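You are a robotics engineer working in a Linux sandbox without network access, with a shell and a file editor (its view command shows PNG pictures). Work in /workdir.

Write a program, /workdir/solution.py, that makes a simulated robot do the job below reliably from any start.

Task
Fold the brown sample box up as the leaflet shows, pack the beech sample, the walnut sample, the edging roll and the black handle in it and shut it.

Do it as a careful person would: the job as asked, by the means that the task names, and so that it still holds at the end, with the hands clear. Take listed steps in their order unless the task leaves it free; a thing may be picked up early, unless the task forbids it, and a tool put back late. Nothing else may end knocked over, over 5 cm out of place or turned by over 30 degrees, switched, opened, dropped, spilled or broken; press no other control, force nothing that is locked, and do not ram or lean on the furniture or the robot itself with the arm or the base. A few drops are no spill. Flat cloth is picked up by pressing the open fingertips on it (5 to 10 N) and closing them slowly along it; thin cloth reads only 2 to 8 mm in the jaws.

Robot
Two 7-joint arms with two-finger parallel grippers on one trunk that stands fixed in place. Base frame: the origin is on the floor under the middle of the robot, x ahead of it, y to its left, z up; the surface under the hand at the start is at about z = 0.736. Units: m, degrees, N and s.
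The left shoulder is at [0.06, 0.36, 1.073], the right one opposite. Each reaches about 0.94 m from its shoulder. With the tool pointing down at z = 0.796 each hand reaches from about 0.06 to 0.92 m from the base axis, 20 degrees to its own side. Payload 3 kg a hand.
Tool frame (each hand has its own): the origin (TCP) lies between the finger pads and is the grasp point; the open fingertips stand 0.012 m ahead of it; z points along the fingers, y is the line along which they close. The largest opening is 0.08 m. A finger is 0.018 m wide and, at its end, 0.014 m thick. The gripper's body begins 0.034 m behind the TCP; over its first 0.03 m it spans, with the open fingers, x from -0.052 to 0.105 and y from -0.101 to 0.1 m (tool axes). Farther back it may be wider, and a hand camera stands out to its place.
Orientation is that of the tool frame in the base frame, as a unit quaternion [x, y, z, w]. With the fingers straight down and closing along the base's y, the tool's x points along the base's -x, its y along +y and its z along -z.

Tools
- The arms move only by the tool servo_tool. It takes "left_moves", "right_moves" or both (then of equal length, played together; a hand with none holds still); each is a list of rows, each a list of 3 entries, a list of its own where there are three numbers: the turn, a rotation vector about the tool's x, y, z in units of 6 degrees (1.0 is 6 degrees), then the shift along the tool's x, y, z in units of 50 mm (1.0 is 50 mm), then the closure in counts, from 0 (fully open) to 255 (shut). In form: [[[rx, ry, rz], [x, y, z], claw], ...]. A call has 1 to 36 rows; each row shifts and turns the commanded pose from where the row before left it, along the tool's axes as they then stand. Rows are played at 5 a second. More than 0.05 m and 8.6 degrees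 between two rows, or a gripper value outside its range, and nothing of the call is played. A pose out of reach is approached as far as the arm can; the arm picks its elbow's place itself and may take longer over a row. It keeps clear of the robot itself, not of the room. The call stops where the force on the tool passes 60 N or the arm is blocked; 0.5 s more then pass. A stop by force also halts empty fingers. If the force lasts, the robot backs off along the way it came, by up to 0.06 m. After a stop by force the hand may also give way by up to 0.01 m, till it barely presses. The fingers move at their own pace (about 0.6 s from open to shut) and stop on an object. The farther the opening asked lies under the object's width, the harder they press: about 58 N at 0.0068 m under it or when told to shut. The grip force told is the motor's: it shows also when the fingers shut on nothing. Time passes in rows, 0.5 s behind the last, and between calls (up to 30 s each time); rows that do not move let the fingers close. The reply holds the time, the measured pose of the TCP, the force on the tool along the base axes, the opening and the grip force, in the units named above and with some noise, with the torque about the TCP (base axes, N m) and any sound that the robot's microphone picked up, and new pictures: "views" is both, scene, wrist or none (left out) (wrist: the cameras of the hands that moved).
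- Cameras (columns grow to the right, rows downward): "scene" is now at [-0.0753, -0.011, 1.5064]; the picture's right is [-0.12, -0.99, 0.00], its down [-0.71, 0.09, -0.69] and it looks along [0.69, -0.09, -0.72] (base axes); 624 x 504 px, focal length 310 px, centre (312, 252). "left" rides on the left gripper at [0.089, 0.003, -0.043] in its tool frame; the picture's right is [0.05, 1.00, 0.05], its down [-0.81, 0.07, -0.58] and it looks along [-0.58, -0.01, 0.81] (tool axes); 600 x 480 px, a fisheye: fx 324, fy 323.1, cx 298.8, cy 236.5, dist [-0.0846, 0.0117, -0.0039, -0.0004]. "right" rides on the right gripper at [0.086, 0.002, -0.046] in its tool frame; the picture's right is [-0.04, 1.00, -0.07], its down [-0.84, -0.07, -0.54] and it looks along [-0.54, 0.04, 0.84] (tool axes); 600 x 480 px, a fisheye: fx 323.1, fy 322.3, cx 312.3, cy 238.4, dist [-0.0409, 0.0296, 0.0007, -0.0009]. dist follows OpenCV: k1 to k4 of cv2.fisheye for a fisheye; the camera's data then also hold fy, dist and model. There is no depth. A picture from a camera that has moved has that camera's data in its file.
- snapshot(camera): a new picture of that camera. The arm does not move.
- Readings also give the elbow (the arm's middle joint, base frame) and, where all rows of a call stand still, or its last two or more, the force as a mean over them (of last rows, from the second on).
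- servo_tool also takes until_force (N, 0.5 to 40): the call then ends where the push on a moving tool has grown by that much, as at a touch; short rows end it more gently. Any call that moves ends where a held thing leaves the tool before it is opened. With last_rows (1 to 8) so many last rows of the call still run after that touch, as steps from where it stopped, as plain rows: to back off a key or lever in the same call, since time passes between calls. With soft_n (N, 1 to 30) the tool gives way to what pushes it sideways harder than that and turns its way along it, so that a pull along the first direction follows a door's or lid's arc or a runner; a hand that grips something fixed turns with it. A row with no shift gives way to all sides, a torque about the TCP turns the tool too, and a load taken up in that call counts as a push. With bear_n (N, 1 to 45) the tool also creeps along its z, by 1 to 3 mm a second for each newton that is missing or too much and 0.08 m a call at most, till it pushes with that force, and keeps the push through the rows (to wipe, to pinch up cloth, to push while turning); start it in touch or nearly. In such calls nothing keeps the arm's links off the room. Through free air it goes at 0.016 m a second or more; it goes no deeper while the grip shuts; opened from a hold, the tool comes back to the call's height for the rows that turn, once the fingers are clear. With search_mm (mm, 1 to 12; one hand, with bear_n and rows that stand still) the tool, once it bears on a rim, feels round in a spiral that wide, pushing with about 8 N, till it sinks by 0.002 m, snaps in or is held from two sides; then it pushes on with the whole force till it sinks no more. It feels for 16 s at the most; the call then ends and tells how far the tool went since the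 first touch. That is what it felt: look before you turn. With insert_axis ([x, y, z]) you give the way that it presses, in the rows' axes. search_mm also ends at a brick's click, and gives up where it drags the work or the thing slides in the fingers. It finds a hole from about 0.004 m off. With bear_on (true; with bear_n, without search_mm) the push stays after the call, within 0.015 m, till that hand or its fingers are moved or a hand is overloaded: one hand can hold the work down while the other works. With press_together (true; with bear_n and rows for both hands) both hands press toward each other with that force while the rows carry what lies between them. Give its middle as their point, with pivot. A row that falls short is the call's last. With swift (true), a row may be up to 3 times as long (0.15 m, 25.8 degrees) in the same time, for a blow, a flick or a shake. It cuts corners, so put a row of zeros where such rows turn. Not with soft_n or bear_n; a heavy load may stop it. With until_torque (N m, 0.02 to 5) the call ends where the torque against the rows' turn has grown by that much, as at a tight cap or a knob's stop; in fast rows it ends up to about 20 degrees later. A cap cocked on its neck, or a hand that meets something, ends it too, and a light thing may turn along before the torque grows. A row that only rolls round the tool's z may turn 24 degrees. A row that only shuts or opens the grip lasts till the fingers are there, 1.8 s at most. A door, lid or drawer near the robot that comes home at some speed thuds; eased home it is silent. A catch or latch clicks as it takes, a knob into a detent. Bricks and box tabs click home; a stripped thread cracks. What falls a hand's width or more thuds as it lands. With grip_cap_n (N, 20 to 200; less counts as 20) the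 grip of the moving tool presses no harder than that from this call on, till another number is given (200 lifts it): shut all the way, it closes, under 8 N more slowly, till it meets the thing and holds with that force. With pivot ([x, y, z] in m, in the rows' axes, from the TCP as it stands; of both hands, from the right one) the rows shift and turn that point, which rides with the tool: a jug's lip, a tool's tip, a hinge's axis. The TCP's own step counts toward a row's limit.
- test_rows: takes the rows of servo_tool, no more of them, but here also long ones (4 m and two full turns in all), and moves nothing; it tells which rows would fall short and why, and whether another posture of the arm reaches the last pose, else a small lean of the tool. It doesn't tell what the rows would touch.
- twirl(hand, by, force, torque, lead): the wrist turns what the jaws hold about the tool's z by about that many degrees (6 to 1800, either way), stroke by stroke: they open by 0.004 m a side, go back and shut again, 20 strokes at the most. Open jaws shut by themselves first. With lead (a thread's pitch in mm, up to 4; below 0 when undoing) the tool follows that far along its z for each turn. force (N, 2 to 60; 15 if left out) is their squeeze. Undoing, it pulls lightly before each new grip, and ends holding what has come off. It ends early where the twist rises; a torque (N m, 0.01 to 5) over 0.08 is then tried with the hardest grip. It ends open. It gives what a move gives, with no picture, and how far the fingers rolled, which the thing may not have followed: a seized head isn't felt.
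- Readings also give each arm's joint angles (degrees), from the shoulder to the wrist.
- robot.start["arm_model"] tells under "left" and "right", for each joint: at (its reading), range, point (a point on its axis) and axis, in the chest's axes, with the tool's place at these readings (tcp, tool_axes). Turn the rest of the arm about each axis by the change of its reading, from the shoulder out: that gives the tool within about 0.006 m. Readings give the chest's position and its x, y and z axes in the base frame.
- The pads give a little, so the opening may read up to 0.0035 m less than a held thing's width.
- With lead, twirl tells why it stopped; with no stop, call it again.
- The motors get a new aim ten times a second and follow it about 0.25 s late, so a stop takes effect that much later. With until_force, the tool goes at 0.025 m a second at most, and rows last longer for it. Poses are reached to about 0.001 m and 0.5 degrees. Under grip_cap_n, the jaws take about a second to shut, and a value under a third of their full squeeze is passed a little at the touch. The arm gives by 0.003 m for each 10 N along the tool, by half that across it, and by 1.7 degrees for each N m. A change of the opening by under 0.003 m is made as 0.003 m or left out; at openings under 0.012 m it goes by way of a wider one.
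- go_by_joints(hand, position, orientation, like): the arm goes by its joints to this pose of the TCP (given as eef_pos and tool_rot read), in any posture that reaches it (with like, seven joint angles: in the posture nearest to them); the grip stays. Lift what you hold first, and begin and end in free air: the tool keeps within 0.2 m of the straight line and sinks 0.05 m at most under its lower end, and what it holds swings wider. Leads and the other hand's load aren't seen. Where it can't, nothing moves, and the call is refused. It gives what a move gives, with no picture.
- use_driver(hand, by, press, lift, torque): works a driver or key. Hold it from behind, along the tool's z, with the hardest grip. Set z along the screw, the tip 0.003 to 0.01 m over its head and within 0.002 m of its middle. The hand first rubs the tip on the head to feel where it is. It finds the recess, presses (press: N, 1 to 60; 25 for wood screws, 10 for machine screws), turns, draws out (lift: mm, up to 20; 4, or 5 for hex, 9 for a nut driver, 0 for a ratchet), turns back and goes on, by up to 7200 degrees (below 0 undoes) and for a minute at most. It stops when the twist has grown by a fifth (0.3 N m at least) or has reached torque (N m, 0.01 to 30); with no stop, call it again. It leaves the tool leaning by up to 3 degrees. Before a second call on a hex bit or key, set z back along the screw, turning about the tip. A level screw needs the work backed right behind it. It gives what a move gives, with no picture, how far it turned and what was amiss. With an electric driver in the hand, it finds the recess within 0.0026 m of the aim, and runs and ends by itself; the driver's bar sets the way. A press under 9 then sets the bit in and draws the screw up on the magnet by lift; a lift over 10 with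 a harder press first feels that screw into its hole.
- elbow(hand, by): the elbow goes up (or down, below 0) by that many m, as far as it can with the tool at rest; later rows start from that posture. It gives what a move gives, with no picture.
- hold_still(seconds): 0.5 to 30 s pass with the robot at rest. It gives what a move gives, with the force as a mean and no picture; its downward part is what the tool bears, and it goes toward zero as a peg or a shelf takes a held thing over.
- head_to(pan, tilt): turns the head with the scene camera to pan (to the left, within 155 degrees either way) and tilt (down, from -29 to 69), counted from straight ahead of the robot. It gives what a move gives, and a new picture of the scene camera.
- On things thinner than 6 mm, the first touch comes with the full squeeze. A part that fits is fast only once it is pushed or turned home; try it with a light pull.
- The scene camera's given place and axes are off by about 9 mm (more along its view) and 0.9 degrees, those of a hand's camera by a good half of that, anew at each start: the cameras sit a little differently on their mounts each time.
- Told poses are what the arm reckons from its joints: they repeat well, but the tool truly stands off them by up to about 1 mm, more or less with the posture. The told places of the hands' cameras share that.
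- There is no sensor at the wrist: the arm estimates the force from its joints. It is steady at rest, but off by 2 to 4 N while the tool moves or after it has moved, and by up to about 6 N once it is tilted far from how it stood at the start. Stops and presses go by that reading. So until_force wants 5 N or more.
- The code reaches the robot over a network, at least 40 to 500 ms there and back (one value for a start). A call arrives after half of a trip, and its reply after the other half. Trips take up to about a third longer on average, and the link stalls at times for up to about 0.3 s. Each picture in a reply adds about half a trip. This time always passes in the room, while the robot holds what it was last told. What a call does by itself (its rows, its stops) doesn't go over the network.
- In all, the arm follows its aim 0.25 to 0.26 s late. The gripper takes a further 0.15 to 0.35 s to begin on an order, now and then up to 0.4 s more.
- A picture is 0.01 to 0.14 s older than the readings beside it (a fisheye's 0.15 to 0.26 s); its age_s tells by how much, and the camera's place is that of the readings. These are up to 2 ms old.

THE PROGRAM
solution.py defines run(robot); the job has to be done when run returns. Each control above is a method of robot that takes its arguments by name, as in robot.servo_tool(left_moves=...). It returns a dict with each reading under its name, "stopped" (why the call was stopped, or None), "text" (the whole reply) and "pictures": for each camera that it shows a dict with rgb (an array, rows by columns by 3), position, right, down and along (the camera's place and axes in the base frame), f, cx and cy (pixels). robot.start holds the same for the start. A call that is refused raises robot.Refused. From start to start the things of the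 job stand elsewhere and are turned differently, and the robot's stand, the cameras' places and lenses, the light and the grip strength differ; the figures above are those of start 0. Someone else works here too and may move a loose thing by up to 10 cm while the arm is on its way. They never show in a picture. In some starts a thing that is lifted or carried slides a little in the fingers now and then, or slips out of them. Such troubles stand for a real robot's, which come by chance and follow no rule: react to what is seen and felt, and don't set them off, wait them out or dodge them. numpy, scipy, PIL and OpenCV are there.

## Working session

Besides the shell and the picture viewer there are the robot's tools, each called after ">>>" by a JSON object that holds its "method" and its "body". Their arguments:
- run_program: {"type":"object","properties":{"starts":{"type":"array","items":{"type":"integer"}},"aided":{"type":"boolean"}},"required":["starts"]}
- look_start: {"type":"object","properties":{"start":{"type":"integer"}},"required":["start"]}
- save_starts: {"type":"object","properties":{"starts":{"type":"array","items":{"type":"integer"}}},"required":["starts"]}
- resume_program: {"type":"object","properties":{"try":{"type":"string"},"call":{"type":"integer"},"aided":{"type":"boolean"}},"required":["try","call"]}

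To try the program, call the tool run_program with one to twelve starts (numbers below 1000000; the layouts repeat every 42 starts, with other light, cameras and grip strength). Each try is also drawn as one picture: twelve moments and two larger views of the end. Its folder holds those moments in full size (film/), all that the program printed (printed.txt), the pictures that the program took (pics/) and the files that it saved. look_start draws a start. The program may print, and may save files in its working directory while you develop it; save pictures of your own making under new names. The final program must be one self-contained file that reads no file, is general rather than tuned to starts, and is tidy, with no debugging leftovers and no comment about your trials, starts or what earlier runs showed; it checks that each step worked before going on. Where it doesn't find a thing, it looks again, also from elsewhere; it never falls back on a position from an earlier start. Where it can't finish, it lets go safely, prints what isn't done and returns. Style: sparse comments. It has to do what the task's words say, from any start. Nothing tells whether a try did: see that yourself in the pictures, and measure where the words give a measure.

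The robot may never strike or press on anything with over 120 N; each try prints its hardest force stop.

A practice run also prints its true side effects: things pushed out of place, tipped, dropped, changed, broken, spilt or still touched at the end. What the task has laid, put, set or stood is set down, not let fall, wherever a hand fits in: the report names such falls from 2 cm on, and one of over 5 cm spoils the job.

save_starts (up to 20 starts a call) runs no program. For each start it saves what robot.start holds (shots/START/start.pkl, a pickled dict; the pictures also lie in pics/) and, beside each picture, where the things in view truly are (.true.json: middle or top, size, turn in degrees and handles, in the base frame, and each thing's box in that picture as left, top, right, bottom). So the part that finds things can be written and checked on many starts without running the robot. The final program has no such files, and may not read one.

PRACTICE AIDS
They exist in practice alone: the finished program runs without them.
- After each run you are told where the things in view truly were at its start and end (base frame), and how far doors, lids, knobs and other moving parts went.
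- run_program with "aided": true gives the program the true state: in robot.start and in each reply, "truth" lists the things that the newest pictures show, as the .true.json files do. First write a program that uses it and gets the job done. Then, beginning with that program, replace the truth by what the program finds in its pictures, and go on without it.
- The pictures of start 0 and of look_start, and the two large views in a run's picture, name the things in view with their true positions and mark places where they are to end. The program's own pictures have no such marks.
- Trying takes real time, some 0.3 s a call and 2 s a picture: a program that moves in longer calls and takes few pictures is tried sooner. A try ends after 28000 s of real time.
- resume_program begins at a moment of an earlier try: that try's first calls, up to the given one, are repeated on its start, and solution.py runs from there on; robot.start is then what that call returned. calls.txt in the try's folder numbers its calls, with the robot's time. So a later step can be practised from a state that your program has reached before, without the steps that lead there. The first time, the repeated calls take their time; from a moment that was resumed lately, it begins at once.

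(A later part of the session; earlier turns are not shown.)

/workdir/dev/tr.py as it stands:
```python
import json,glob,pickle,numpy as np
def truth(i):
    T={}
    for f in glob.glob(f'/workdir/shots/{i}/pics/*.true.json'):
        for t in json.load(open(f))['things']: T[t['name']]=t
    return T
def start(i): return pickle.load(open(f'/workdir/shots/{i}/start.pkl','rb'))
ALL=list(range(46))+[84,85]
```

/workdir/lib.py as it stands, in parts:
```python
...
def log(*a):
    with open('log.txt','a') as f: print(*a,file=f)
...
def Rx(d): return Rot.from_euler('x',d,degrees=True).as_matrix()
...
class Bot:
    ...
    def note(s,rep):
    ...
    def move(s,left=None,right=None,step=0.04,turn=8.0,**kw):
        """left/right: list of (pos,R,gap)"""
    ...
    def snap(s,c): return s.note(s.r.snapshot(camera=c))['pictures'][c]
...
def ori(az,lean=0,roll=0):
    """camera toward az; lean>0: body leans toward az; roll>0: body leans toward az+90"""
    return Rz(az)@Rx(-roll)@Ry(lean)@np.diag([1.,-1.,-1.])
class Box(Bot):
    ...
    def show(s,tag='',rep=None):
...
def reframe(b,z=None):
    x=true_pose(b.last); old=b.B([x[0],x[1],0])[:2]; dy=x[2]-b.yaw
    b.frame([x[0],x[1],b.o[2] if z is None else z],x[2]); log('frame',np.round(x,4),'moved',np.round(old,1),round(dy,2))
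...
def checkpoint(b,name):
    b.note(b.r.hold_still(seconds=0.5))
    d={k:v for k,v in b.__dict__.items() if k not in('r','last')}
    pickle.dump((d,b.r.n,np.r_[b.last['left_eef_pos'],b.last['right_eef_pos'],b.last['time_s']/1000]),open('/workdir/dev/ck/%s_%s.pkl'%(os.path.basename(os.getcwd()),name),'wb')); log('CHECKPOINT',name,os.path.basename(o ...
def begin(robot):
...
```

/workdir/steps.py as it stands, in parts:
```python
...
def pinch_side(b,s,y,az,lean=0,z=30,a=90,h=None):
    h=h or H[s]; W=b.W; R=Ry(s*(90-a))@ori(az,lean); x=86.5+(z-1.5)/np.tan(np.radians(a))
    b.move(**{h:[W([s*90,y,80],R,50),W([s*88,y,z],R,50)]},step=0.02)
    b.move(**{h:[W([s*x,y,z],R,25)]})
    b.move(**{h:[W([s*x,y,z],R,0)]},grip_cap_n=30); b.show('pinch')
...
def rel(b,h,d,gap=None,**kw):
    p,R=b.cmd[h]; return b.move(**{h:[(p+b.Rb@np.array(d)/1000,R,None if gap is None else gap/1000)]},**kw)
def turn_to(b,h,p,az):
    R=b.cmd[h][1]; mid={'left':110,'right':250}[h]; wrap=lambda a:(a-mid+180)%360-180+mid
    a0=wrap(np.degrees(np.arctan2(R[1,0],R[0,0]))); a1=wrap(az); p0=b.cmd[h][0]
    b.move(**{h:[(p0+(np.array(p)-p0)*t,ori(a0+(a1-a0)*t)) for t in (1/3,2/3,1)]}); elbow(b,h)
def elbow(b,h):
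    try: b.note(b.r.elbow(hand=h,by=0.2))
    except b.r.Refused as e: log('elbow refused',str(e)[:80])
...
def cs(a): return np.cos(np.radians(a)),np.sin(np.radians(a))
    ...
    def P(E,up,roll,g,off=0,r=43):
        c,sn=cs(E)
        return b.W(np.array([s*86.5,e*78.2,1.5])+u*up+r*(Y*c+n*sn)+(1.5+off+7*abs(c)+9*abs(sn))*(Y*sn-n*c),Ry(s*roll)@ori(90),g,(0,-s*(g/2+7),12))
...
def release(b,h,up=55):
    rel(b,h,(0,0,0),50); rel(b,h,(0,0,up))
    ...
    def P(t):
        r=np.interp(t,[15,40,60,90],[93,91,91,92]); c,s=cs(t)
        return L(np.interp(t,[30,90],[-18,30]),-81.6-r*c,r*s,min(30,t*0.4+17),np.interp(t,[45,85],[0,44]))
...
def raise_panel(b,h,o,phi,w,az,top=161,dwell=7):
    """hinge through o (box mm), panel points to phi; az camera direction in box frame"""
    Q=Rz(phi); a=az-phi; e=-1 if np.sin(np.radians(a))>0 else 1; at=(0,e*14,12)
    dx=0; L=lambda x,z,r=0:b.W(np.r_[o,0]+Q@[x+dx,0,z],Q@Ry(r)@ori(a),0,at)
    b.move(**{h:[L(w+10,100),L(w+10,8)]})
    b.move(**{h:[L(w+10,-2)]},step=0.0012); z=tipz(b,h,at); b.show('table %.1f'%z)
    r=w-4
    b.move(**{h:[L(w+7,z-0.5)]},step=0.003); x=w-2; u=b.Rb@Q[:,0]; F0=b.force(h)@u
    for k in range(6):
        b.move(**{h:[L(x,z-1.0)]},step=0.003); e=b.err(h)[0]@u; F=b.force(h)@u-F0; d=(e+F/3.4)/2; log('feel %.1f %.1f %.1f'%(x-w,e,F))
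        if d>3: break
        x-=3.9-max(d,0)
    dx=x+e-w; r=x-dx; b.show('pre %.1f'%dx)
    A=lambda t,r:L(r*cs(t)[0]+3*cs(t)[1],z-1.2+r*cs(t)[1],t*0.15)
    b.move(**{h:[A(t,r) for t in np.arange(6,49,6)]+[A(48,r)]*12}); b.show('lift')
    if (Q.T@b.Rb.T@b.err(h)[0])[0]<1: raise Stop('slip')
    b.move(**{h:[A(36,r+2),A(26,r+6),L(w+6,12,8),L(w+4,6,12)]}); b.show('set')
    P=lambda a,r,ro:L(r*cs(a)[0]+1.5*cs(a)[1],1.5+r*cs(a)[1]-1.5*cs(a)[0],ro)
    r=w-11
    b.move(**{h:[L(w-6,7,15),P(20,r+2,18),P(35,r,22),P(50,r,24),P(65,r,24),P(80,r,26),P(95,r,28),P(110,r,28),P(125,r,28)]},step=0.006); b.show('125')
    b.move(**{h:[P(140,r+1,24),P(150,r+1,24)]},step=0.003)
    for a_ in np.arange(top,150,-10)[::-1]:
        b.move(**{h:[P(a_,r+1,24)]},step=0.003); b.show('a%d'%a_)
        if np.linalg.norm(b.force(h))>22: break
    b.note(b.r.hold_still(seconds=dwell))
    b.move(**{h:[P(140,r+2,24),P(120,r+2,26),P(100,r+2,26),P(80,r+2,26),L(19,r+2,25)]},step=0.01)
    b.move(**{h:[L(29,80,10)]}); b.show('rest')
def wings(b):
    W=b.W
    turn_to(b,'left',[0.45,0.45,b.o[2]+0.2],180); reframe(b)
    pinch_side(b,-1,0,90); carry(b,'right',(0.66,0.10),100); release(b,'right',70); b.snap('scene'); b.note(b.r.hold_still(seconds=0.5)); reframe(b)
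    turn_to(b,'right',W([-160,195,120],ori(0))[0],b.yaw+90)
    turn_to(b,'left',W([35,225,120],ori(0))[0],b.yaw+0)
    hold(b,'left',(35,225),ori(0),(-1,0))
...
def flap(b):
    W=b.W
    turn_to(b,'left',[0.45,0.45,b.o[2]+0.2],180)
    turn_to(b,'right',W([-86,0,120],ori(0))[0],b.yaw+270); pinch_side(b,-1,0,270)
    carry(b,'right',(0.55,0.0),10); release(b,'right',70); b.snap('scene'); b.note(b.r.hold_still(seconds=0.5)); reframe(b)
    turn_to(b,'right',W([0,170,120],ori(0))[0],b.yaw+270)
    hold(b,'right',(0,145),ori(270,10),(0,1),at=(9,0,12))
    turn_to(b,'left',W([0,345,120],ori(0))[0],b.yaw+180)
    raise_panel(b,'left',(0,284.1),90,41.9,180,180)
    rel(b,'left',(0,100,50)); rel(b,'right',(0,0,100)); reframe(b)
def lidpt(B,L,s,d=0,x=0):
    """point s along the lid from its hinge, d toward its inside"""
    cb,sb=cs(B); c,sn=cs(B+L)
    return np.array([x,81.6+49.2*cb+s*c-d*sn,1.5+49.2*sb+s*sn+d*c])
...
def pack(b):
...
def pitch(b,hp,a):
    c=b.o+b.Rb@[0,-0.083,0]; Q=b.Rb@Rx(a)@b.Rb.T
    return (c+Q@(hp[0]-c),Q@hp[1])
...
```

View /workdir/dev/m.png

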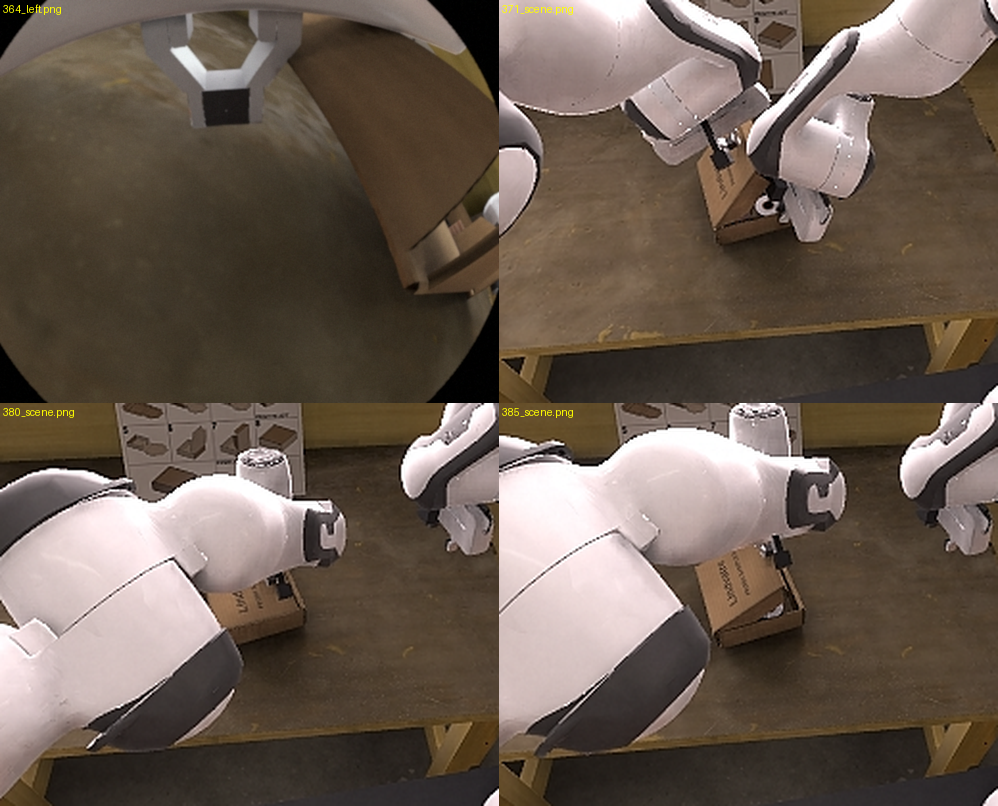

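```bash
cd /workdir; python3 - <<'E'
s=open('/workdir/steps.py').read()
a=s.index("    b.move(**{h:[L(w-6,7,15),P(20,r+2,18)"); e=s.index("def wings(b)")
s=s[:a]+'''    G=lambda a:P(a,r+1,np.interp(a,[20,50,95,125,140],[18,24,28,28,24]))
    b.move(**{h:[L(w-6,7,15)]+[G(a) for a in np.linspace(20,top-12,9)]},step=0.006); b.move(**{h:[G(top)]},step=0.003); b.show('top')
    b.note(b.r.hold_still(seconds=dwell))
    b.move(**{h:[G(a) for a in np.linspace(top,top*0.5,5)]},step=0.01)
    b.move(**{h:[L(40,40,25),L(45,80,10)]}); b.show('rest')
'''+s[e:]
s=s.replace("90,41.9,180,180)","90,41.9,180,102)")
s+='''
RL=lambda r:Rx(-r)@ori(180)
def under(B,L,r,s,g=0):
    R=RL(r); th=B+L
    if th+r<90: return lidpt(B,L,155,-1.5)+(155-s)*R[:,2],R,g,(0,-13-g/2,12)
    return lidpt(B,L,s,-1.5),R,g,(0,-13-g/2,12)
def back_up(b):
    W=b.W; reframe(b)
    turn_to(b,'right',W([-86,-40,130],ori(0))[0],b.yaw+270); pinch_side(b,-1,-40,270,0,33); hp=b.cmd['right']
    turn_to(b,'left',W([0,380,130],ori(0))[0],b.yaw+180)
    U=lambda a,B,L,s:(lambda w:(*pitch(b,w,a),w[2]))(W(*under(B,L,58+a,s)))
    b.move(right=[pitch(b,hp,a) for a in range(4,29,4)],left=[W([0,330,120],RL(58),0)]); b.show('pitched')
    b.move(left=[U(28,-14,0,170),U(28,-14,0,140),U(28,-3,0,138)],step=0.015); b.show('under'); b.snap('left')
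    t=np.linspace(0,1,9)[1:]
    b.move(right=[pitch(b,hp,28*(1-u)) for u in t],left=[U(28*(1-u),-3+43*u,8*u,138-18*u) for u in t],step=0.005); rel(b,'right',(0,0,-3)); b.show('down')
    b.move(left=[W(*under(B,8,58,np.interp(B,[40,85],[120,85]))) for B in range(45,91,5)]); b.show('B90')
    b.note(b.r.hold_still(seconds=7))
    b.move(left=[W(*under(B,0,np.interp(B,[25,40],[50,58]),np.interp(B,[25,45,90],[140,120,85]))) for B in range(90,24,-5)]); b.show('back')
    b.move(left=[W([0,340,120],RL(45),0),W([0,380,130],RL(0),0)]); release(b,'right',80); b.show('rest'); b.snap('scene'); reframe(b)
def shut3(b):
    W=b.W; reframe(b)
    turn_to(b,'right',W([-86,-40,130],ori(0))[0],b.yaw+270); pinch_side(b,-1,-40,270,25,35); rel(b,'right',(0,0,-3)); elbow(b,'left')
    S=lambda B:W(*under(B,0,np.interp(B,[25,40],[50,58]),np.interp(B,[25,45,90],[140,120,85]),np.interp(B,[40,80],[0,80])))
    b.move(left=[W([0,340,110],RL(45),0)]+[S(B) for B in range(25,91,5)]); b.show('B90')
    b.move(left=[W(*under(90,L,58,84,80)) for L in range(5,31,5)]); b.show('L30')
    def V(th,dy=0):
        e=180-th; r=e+np.degrees(np.arcsin((12.3*cs(e)[0]-1.5*cs(e)[1])/80)); return W([0,83.1+dy,40],RL(r),80,(0,40,12))
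    b.move(left=[V(125),V(128)]); b.note(b.r.hold_still(seconds=3)); b.show('V128'); b.snap('scene')
    release(b,'right',0); b.move(right=[W([-86,-75,75],ori(270,25),50),W([-86,-200,110],ori(270,25),50),W([0,-200,110],ori(270,25),0)]); b.show('rel')
    b.move(left=[V(t) for t in (132,138,144,150,157)],step=0.004); b.show('V157'); checkpoint(b,'V'); tuck(b)
def tuck(b):
    W=b.W
    def V(th,dy=0):
        e=180-th; r=e+np.degrees(np.arcsin((12.3*cs(e)[0]-1.5*cs(e)[1])/80)); return W([0,83.1+dy,40],RL(r),80,(0,40,12))
    def K(th,psi,r=31,off=1.5):
        c,s=cs(psi); return W(lidpt(90,th-90,153.3)+[0,r*c+off*s,r*s-off*c],ori(270,25),0,(-9,0,12))
    b.move(right=[K(157,200,31,12)],step=0.02); b.show('near'); b.snap('scene')
    for ps in ((210,220,230),(240,250,262)): b.move(right=[K(157,p) for p in ps],step=0.004); b.show('psi%d'%ps[-1])
    b.move(left=[V(160),V(163)],right=[K(160,264,31),K(163,266,29)],step=0.003); b.show('163')
    b.move(left=[V(166),V(169)],right=[K(166,267,22),K(169,267,15)],step=0.003); b.show('169')
    rel(b,'right',(0,-30,15)); b.show('away')
    b.move(left=[V(175),V(180)],step=0.003); b.show('180'); rel(b,'left',(0,0,-5),step=0.0015); b.show('press')
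    b.note(b.r.hold_still(seconds=7)); b.show('held')
    rel(b,'left',(0,10,20)); b.show('off'); rel(b,'left',(0,100,60)); b.show('off'); b.note(b.r.hold_still(seconds=30)); b.snap('scene'); b.note(b.r.hold_still(seconds=1)); b.show('later')
'''
open('/workdir/steps.py','w').write(s)
E
cat > solution.py <<'E'
import sys
sys.path.insert(0,'/workdir')
from steps import *
def run(robot):
    b=begin(robot); b.lax=0
    try:
        flap(b); checkpoint(b,'flap'); back_up(b); pack(b); checkpoint(b,'packed'); shut3(b)
    except Stop as e: log('stopped',e)
E
```

```text
(no output)
```

>>> {"method": "resume_program", "body": {"try": "043_start40", "call": 211, "aided": true}}

```text
start 40: the program ran to its end; ended at 741 s after 132 calls; force stops 0; side effects: none; picture: runs/048_start40/film.png
truly, at the start (base frame, m): brown sample box middle [0.54, -0.037, 0.733], turned 81.0 degrees; beech sample middle [0.827, -0.225, 0.74], turned 172.0 degrees; brown sample box inside top [0.538, -0.037, 0.735], turned 81.0 degrees; walnut sample middle [0.571, -0.335, 0.74], turned -32.0 degrees; edging roll middle [0.662, -0.399, 0.741], turned -72.0 degrees; black handle middle [0.83, -0.351, 0.738], turned -22.0 degrees; brown sample box right front ear middle [0.663, 0.057, 0.733], turned to -0.0 degrees (shut 90.0, open 0.0); brown sample box front wall middle [0.645, -0.053, 0.733], turned to -0.0 degrees (shut 90.0, open 0.0); brown sample box wall top middle [0.673, -0.057, 0.733], turned to -0.0 degrees (shut 90.0, open 0.0); brown sample box inner wall middle [0.7, -0.061, 0.733], turned to -0.0 degrees (shut 90.0, open 0.0); brown sample box right side middle [0.556, 0.073, 0.733], turned to 0.0 degrees (shut 90.0, open 0.0); brown sample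 box left front ear middle [0.63, -0.163, 0.733], turned to -0.0 degrees (shut 90.0, open 0.0); brown sample box left side middle [0.523, -0.147, 0.733], turned to 0.0 degrees (shut 90.0, open 0.0); aerial coupler middle [0.507, -0.64, 0.751], turned -94.0 degrees; brown sample box right back ear middle [0.452, 0.088, 0.733], turned to 0.0 degrees (shut 90.0, open 0.0); leaflet middle [0.969, 0.043, 0.865], turned -93.0 degrees
truly, at the end (base frame, m): brown sample box middle [0.548, -0.003, 0.733], turned 11.0 degrees; brown sample box inside top [0.548, -0.001, 0.735], turned 11.0 degrees; brown sample box wall top middle [0.563, -0.08, 0.783], turned to 86.4 degrees (shut 90.0, open 0.0); brown sample box front wall middle [0.564, -0.084, 0.758], turned to 89.4 degrees (shut 90.0, open 0.0); brown sample box inner wall middle [0.562, -0.077, 0.759], turned to 92.7 degrees (shut 90.0, open 0.0); brown sample box lid flap middle [0.561, -0.072, 0.758], turned to 85.5 degrees (shut 90.0, open 0.0); brown sample box lid middle [0.547, 0.004, 0.78], turned to 94.2 degrees (shut 90.0, open 0.0); brown sample box back wall middle [0.533, 0.078, 0.758], turned to 87.5 degrees (shut 90.0, open 0.0); brown sample box left back ear middle [0.476, 0.063, 0.758], turned to 89.5 degrees (shut 90.0, open 0.0); brown sample box right side middle [0.633, 0.013, 0.758], turned to 90.2 degrees (shut 90.0, open 0.0); brown sample box left lid wing middle [0.467, -0.014, 0.761], turned to 90.8 degrees (shut 90.0, open 0.0); brown sample box left side middle [0.464, -0.019, 0.758], turned to 90.2 degrees (shut 90.0, open 0.0); leaflet middle [0.969, 0.043, 0.865], turned -93.0 degrees
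truly, parts that move: brown sample box right front ear turns from 90 (shut) to 0 (open) degrees: -0 at the start, -0 to -0 on the way, -0 at the end; brown sample box front wall turns from 90 (shut) to 0 (open) degrees: -0 at the start, -0 to 89.4 on the way, 89.4 at the end; brown sample box wall top turns from 90 (shut) to 0 (open) degrees: -0 at the start, -0 to 86.5 on the way, 86.4 at the end; brown sample box inner wall turns from 90 (shut) to 0 (open) degrees: -0 at the start, -0 to 92.7 on the way, 92.7 at the end; brown sample box right side turns from 90 (shut) to 0 (open) degrees: 0 at the start, 0 to 90.4 on the way, 90.2 at the end; brown sample box left front ear turns from 90 (shut) to 0 (open) degrees: -0 at the start, -0 to 89.6 on the way, 89.6 at the end; brown sample box left side turns from 90 (shut) to 0 (open) degrees: 0 at the start, 0 to 91.6 on the way, 90.2 at the end; brown sample box right back ear turns from 90 (shut) to 0 (open) degrees: 0 at the start, 0 to 91.6 on the way, 89.4 at the end
```

```bash
cd /workdir; dev/p | tail -n +14
```

```text
top t504 Fl=103 l:e 0.3 0.4 1.3 l:F 4 5 -1
rest t515 Fl=60 l:F 3 1 0
frame [ 0.5502  0.0007 10.2885] moved [-0.7 -0.6] 0.08
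CHECKPOINT flap 048_start40 call 247
frame [ 0.5502  0.0007 10.2885] moved [0. 0.] 0.0
pinch t528 l:e 0.6 -1.1 1.5 r:e 1.3 -0.7 1.5 r:F -1 -1 1 r:g2.4
pitched t534 B=-2 box 1 -9 41 y-0 t28
under t537
down t542 B=37 L=12 box 3 -1 2 y-0 t1 r:e 2.1 -1.0 5.0 r:F -3 -3 9
B90 t545 Ls=90 B=90 L=9 l:e -0.4 -1.4 1.4
back t556 B=42 L=0 box 2 1 1 y-0 t0 l:e 0.7 -0.7 1.0
rest t562 r:e 1.7 -0.2 2.0 r:F 0 -2 1
frame [ 0.5512  0.002  10.5784] moved [1.3 1.1] 0.29
beech sample t571 box -0 0 0 y0 t0 r:g41.3
down t580 r:e 2.0 -0.4 3.6
walnut sample t592 box 5 0 0 y0 t0
down t601 B=41 box 3 0 0 y0 t0
edging roll t613 box -1 0 0 y0 t0 r:g48.2
down t622 r:e 1.7 -0.8 5.0 r:F -1 0 4
black handle t635 box -4 -0 0 y-1 t0 r:g7.9
down t644
CHECKPOINT packed 048_start40 call 311
frame [ 0.5474  0.001  10.3946] moved [-3.9 -0.3] -0.18
pinch t658 box 1 1 1 y1 t0 r:F 0 -2 -0 r:g2.4
B90 t666 B=88 L=5 l:e -0.3 -1.0 1.0 r:e 1.9 -0.4 7.1 r:F -2 -1 10
L30 t668 B=91 L=29 l:F 4 2 5
V128 t673 L=34 l:e 1.1 1.2 2.9 l:F 2 6 8
rel t680 L=36 box 1 -1 0 y-0 t0 l:e 0.7 -0.2 1.7 l:F 1 -0 4 r:e 2.4 -0.3 4.8 r:F 0 -1 0 r:g24.7
V157 t682 L=63 box 0 -6 0 y-0 t0
CHECKPOINT V 048_start40 call 328
near t685
psi230 t688 B=88 L=67 Fl=76 l:F 2 2 1 r:F 0 -4 1
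psi262 t690 Rbe=90 Lbe=90 B=85 L=71 Fl=100 r:e 1.8 -1.7 3.9
163 t691 B=86 L=76 Fl=98 box 1 -4 0 y-0 t0
169 t694 B=87 L=80 Fl=93 l:F 2 4 4
away t695 B=86 L=81 Fl=92 l:F 1 1 1 r:e 1.5 -0.3 4.1 r:F 0 -0 0
180 t696 L=90 Rw=91 Lw=91 Fl=89 l:F 2 2 7
press t698 B=88 L=94 Fl=86 l:F 2 -1 6
held t706
off t706 l:e -0.1 -0.5 0.8 l:F 2 -0 1
off t708
later t741
```

View /workdir/runs/048_start40/film.png

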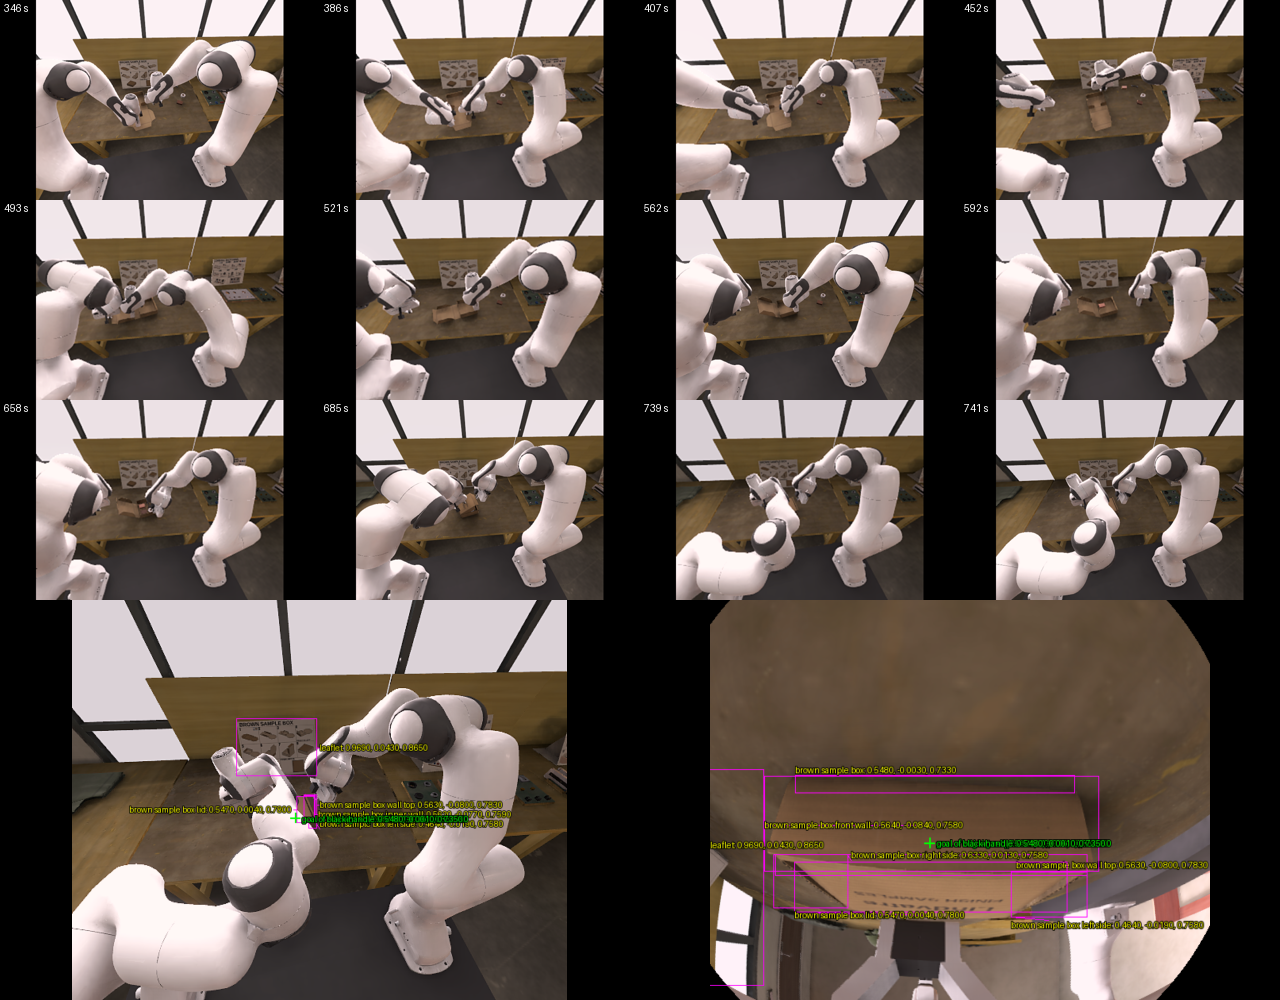

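```bash
cd /workdir; cp steps.py dev/steps_v1.py; cp lib.py dev/lib_v1.py
```

```text
(no output)
```

```bash
cd /workdir; python3 - <<'E'
import sys; sys.path.insert(0,'dev')
from tr import *
from collections import Counter
C=Counter(); rows=[]
for i in range(42):
    T=truth(i)
    for k,v in T.items():
        if 'brown' not in k: C[k]+=1
    lf=T.get('leaflet')
    for k in ('beech sample','walnut sample','edging roll','black handle'):
        if k not in T: print('missing',i,k); continue
        v=T[k]; c=np.array(v['centre'][:2]); d=c-[.06,-.36]; r=np.linalg.norm(d)
        ang=abs((v['yaw']-np.degrees(np.arctan2(d[1],d[0]))+90)%180-90)
        rows.append((i,k[:6],*c,r,ang,(lf['centre'][0]-c[0],lf['centre'][1]-0.21-c[1]) if lf else None,v['tilt'],v['size']))
print(C)
print(truth(0)['leaflet'])
for r in rows:
    if r[4]>0.785 or (r[6] and r[6][0]<0.24 and r[6][1]<0.12): print(r[0],r[1],'%.2f %.2f r%.2f ang%.0f'%r[2:6],np.round(r[6],2) if r[6] else None)
y=np.array([r[3] for r in rows]); x=np.array([r[2] for r in rows])
for t in (-0.2,-0.17,-0.14,-0.11,-0.08): print(t,((y>t)&(x<0.8)).sum()/42)
print(Counter((r[1],r[7]) for r in rows))
for k in ('beech ','edging','black '): S=np.array([r[8] for r in rows if r[1]==k]); print(k,S.min(0),S.max(0))
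O=[(k,*v['centre'][:2]) for i in range(42) for k,v in truth(i).items() if 'centre' in v and not any(w in k for w in('brown','sample','edging','handle','leaflet'))]
print(sorted(O,key=lambda o:-o[2])[:8])
E
```

```text
Counter({'beech sample': 42, 'walnut sample': 42, 'edging roll': 42, 'black handle': 42, 'aerial coupler': 18, 'large grommet cover': 10, 'large grommet': 5, 'leaflet': 4})Traceback (most recent call last):
  File "<stdin>", line 16, in <module>
KeyError: 'leaflet'
```

```bash
cd /workdir; python3 - <<'E'
import sys; sys.path.insert(0,'dev')
from tr import *
from collections import Counter
rows=[]
for i in range(42):
    T=truth(i)
    lf=T.get('leaflet')
    if lf: print(i,lf['centre'],lf['size'],lf['yaw'],lf['tilt'])
    for k in ('beech sample','walnut sample','edging roll','black handle'):
        v=T[k]; c=np.array(v['centre'][:2]); d=c-[.06,-.36]; r=np.linalg.norm(d)
        ang=abs((v['yaw']-np.degrees(np.arctan2(d[1],d[0]))+90)%180-90)
        rows.append((i,k[:6],*c,r,ang,None,v['tilt'],v['size']))
print('; '.join('%d %s %.2f %.2f r%.2f a%.0f'%r[:6] for r in rows if r[4]>0.78))
y=np.array([r[3] for r in rows]); x=np.array([r[2] for r in rows])
print([(t,round(((y>t)&(x<0.8)).sum()/42,2)) for t in (-0.2,-0.17,-0.14,-0.11,-0.08)])
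print(Counter((r[1],r[7]) for r in rows))
for k in ('beech ','edging','black '): S=np.array([r[8] for r in rows if r[1]==k]); print(k,S.min(0),S.max(0))
O=[(k,*v['centre'][:2]) for i in range(42) for k,v in truth(i).items() if 'centre' in v and not any(w in k for w in('brown','sample','edging','handle','leaflet'))]
print(sorted(O,key=lambda o:-o[2])[:5])
d=[min(np.hypot(a[2]-b[2],a[3]-b[3]) for b in rows if b[0]==a[0] and b is not a) for a in rows]; print(np.sort(d)[:10:2])
E
python3 dev/lay.py; ls -la dev/*.png
```

```text
4 [0.927, 0.231, 0.868] [0.42, 0.193, 0.265] -86.0 0
25 [0.906, 0.222, 0.869] [0.42, 0.193, 0.265] -86.0 0
34 [0.966, 0.099, 0.868] [0.42, 0.193, 0.265] -92.0 0
40 [0.969, 0.043, 0.865] [0.42, 0.193, 0.265] -93.0 0
0 black  0.89 -0.16 r0.85 a81; 1 beech  0.81 0.05 r0.85 a27; 1 black  0.82 -0.09 r0.81 a74; 2 edging 0.82 0.03 r0.86 a65; 4 black  0.85 -0.03 r0.86 a51; 8 walnut 0.77 0.04 r0.81 a34; 8 black  0.86 -0.01 r0.88 a36; 10 beech  0.83 -0.13 r0.81 a19; 12 beech  0.77 -0.01 r0.79 a13; 14 black  0.84 0.09 r0.90 a83; 17 beech  0.84 0.01 r0.86 a84; 18 beech  0.82 -0.05 r0.82 a46; 19 walnut 0.80 -0.03 r0.80 a4; 20 edging 0.88 -0.16 r0.84 a31; 21 walnut 0.86 -0.02 r0.87 a27; 24 beech  0.75 0.00 r0.78 a17; 24 walnut 0.87 -0.04 r0.87 a24; 26 beech  0.77 -0.00 r0.79 a7; 27 edging 0.93 -0.29 r0.87 a65; 28 beech  0.84 -0.14 r0.81 a42; 28 black  0.85 -0.24 r0.79 a60; 30 edging 0.82 -0.15 r0.78 a70; 31 walnut 0.84 -0.22 r0.79 a79; 33 black  0.81 -0.03 r0.82 a37; 34 beech  0.85 -0.21 r0.81 a46; 35 black  0.85 -0.11 r0.83 a34; 41 walnut 0.79 0.01 r0.82 a64
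[(-0.2, np.float64(2.12)), (-0.17, np.float64(1.74)), (-0.14, np.float64(1.5)), (-0.11, np.float64(1.24)), (-0.08, np.float64(0.93))]
Counter({('beech ', 0): 42, ('walnut', 0): 42, ('edging', 0): 42, ('black ', 90): 41, ('black ', 83): 1})
beech  [0.042 0.056 0.017] [0.049 0.065 0.019]
edging [0.044 0.044 0.018] [0.052 0.052 0.021]
black  [0.011 0.075 0.018] [0.013 0.087 0.022]
[('aerial coupler', 0.496, -0.365), ('large grommet cover', 0.565, -0.381), ('large grommet', 0.649, -0.387), ('aerial coupler', 0.544, -0.394), ('aerial coupler', 0.499, -0.431)]
[0.05672742 0.07202777 0.0748131  0.07818568 0.07844743]
{'brown sample box back wall', 'brown sample box right side', 'leaflet', 'brown sample box lid flap', 'beech sample', 'brown sample box inside', 'walnut sample', 'edging roll', 'brown sample box right front ear', 'brown sample box left back ear', 'brown sample box', 'brown sample box front wall', 'brown sample box wall top', 'brown sample box lid', 'brown sample box right back ear', 'brown sample box left front ear', 'large grommet cover', 'large grommet', 'brown sample box left lid wing', 'brown sample box right lid wing', 'brown sample box inner wall', 'aerial coupler', 'black handle', 'brown sample box left side'}
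-rw-r--r-- 1 agent agent  108075 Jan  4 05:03 dev/a.png
-rw-r--r-- 1 agent agent  644295 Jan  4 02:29 dev/b.png
-rw-r--r-- 1 agent agent 2298236 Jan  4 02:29 dev/c.png
-rw-r--r-- 1 agent agent  960961 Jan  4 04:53 dev/m.png
```

```bash
cd /workdir; python3 - <<'E'
import sys; sys.path.insert(0,'dev')
from tr import *
from PIL import Image,ImageDraw
ids=[1,2,4,8,14,17,21,24,27,33,9,12]
W=Image.new('RGB',(4*400,3*300))
for n,i in enumerate(ids):
    im=Image.fromarray(start(i)['pictures']['scene']['rgb']).crop((190,110,510,350)).resize((400,300),Image.LANCZOS); ImageDraw.Draw(im).text((4,4),str(i),fill=(255,255,0)); W.paste(im,(n%4*400,n//4*300))
W.save('dev/m.png')
E
```

```text
(no output)
```

View /workdir/dev/m.png

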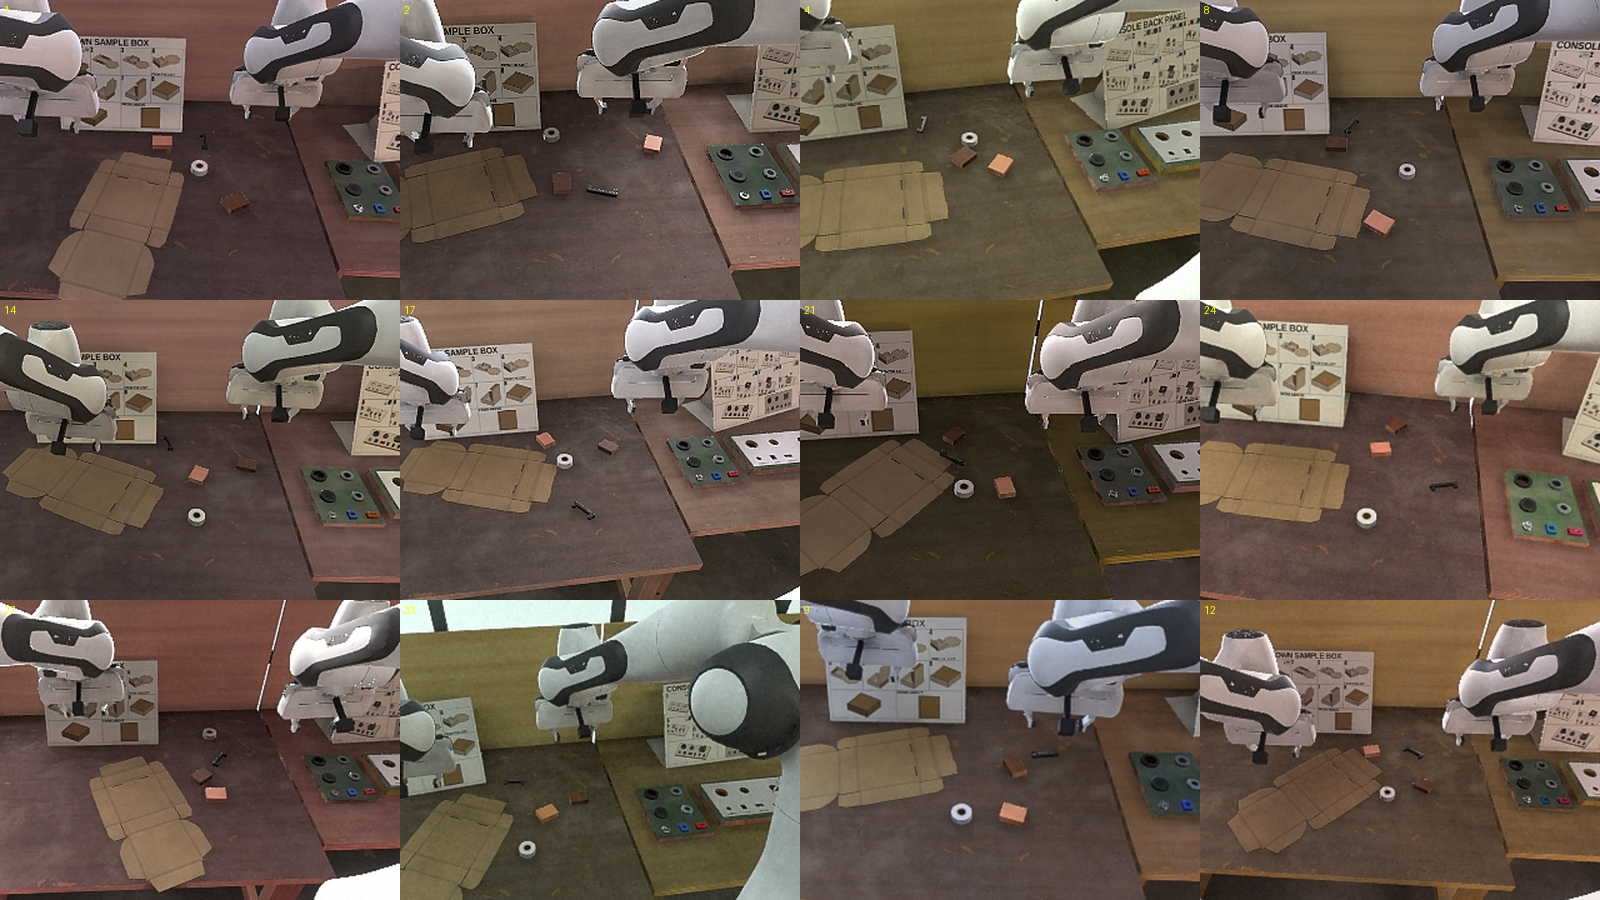

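```bash
cd /workdir; cat > dev/slots.py <<'E'
import numpy as np
from scipy.optimize import differential_evolution as de
def rect(a,b,n=5):
    t=np.linspace(-1,1,n); return np.r_[np.c_[t*a,t*0+b],np.c_[t*a,t*0-b],np.c_[t*0+a,t*b],np.c_[t*0-a,t*b]]
th=np.linspace(0,6.283,20,endpoint=False)
dims=[(32,24),(32,24),None,(43,16)]; gw=[24,24,26,4]
pts=[rect(32,24),rect(32,24),26*np.c_[np.cos(th),np.sin(th)],rect(43,16)]
def tf(P,v): c,s=np.cos(v[2])[:,None],np.sin(v[2])[:,None]; return v[0][:,None]+c*P[:,0]-s*P[:,1],v[1][:,None]+s*P[:,0]+c*P[:,1]
def sd(i,v,X,Y):
    c,s=np.cos(v[2])[:,None],np.sin(v[2])[:,None]; x,y=X-v[0][:,None],Y-v[1][:,None]; x,y=c*x+s*y,-s*x+c*y
    if dims[i] is None: return (np.hypot(x,y)-26).min(1)
    a,b=abs(x)-dims[i][0],abs(y)-dims[i][1]; return (np.hypot(np.maximum(a,0),np.maximum(b,0))+np.minimum(np.maximum(a,b),0)).min(1)
def f(x,order):
    V=x.reshape(4,3,-1); m=[]
    for i in range(4):
        X,Y=tf(pts[i],V[i]); m+=[(81-abs(X)).min(1),(Y+69).min(1),(77-Y).min(1)]
        A,B=tf(rect(10,gw[i]+26,2),V[i]); m+=[(88-abs(A)).min(1),(B+76).min(1),(80-B).min(1)]
        F=tf(rect(9,gw[i]+15),V[i])
        for j in range(4):
            if j!=i:
                m.append(sd(j,V[j],X,Y))
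                if order is None or order.index(j)<order.index(i): m.append(sd(j,V[j],*F))
    return -np.min(m,0)
for order in (None,):
  for seed in range(6):
    r=de(f,[(-60,60),(-55,60),(0,3.1416)]*4,args=(order,),vectorized=True,updating='deferred',seed=seed,popsize=25,maxiter=700,tol=1e-4,polish=False,recombination=0.9,strategy='currenttobest1bin',mutation=(0.4,0.8))
    v=r.x.reshape(4,3); v[:,2]=np.degrees(v[:,2]); print(order,round(-r.fun,1),np.round(v).astype(int).tolist())
E
time python3 dev/slots.py
```

```text
None 2.9 [[4, -28, 82], [35, 39, 90], [-33, 48, 91], [-54, -21, 83]]
None 3.0 [[-34, -24, 79], [-4, 42, 90], [32, -40, 110], [54, 29, 82]]
None 3.2 [[34, -34, 90], [-38, 23, 37], [-34, -40, 63], [33, 37, 147]]
None 2.9 [[-35, -33, 90], [-16, 36, 85], [33, -40, 91], [54, 29, 83]]
None 2.8 [[-34, 21, 97], [33, -34, 90], [-34, -41, 117], [34, 37, 146]]
None 3.9 [[-16, 40, 94], [10, -28, 105], [51, 22, 27], [-53, -20, 102]]
real	0m29.582s
user	0m28.714s
sys	0m0.724s
```

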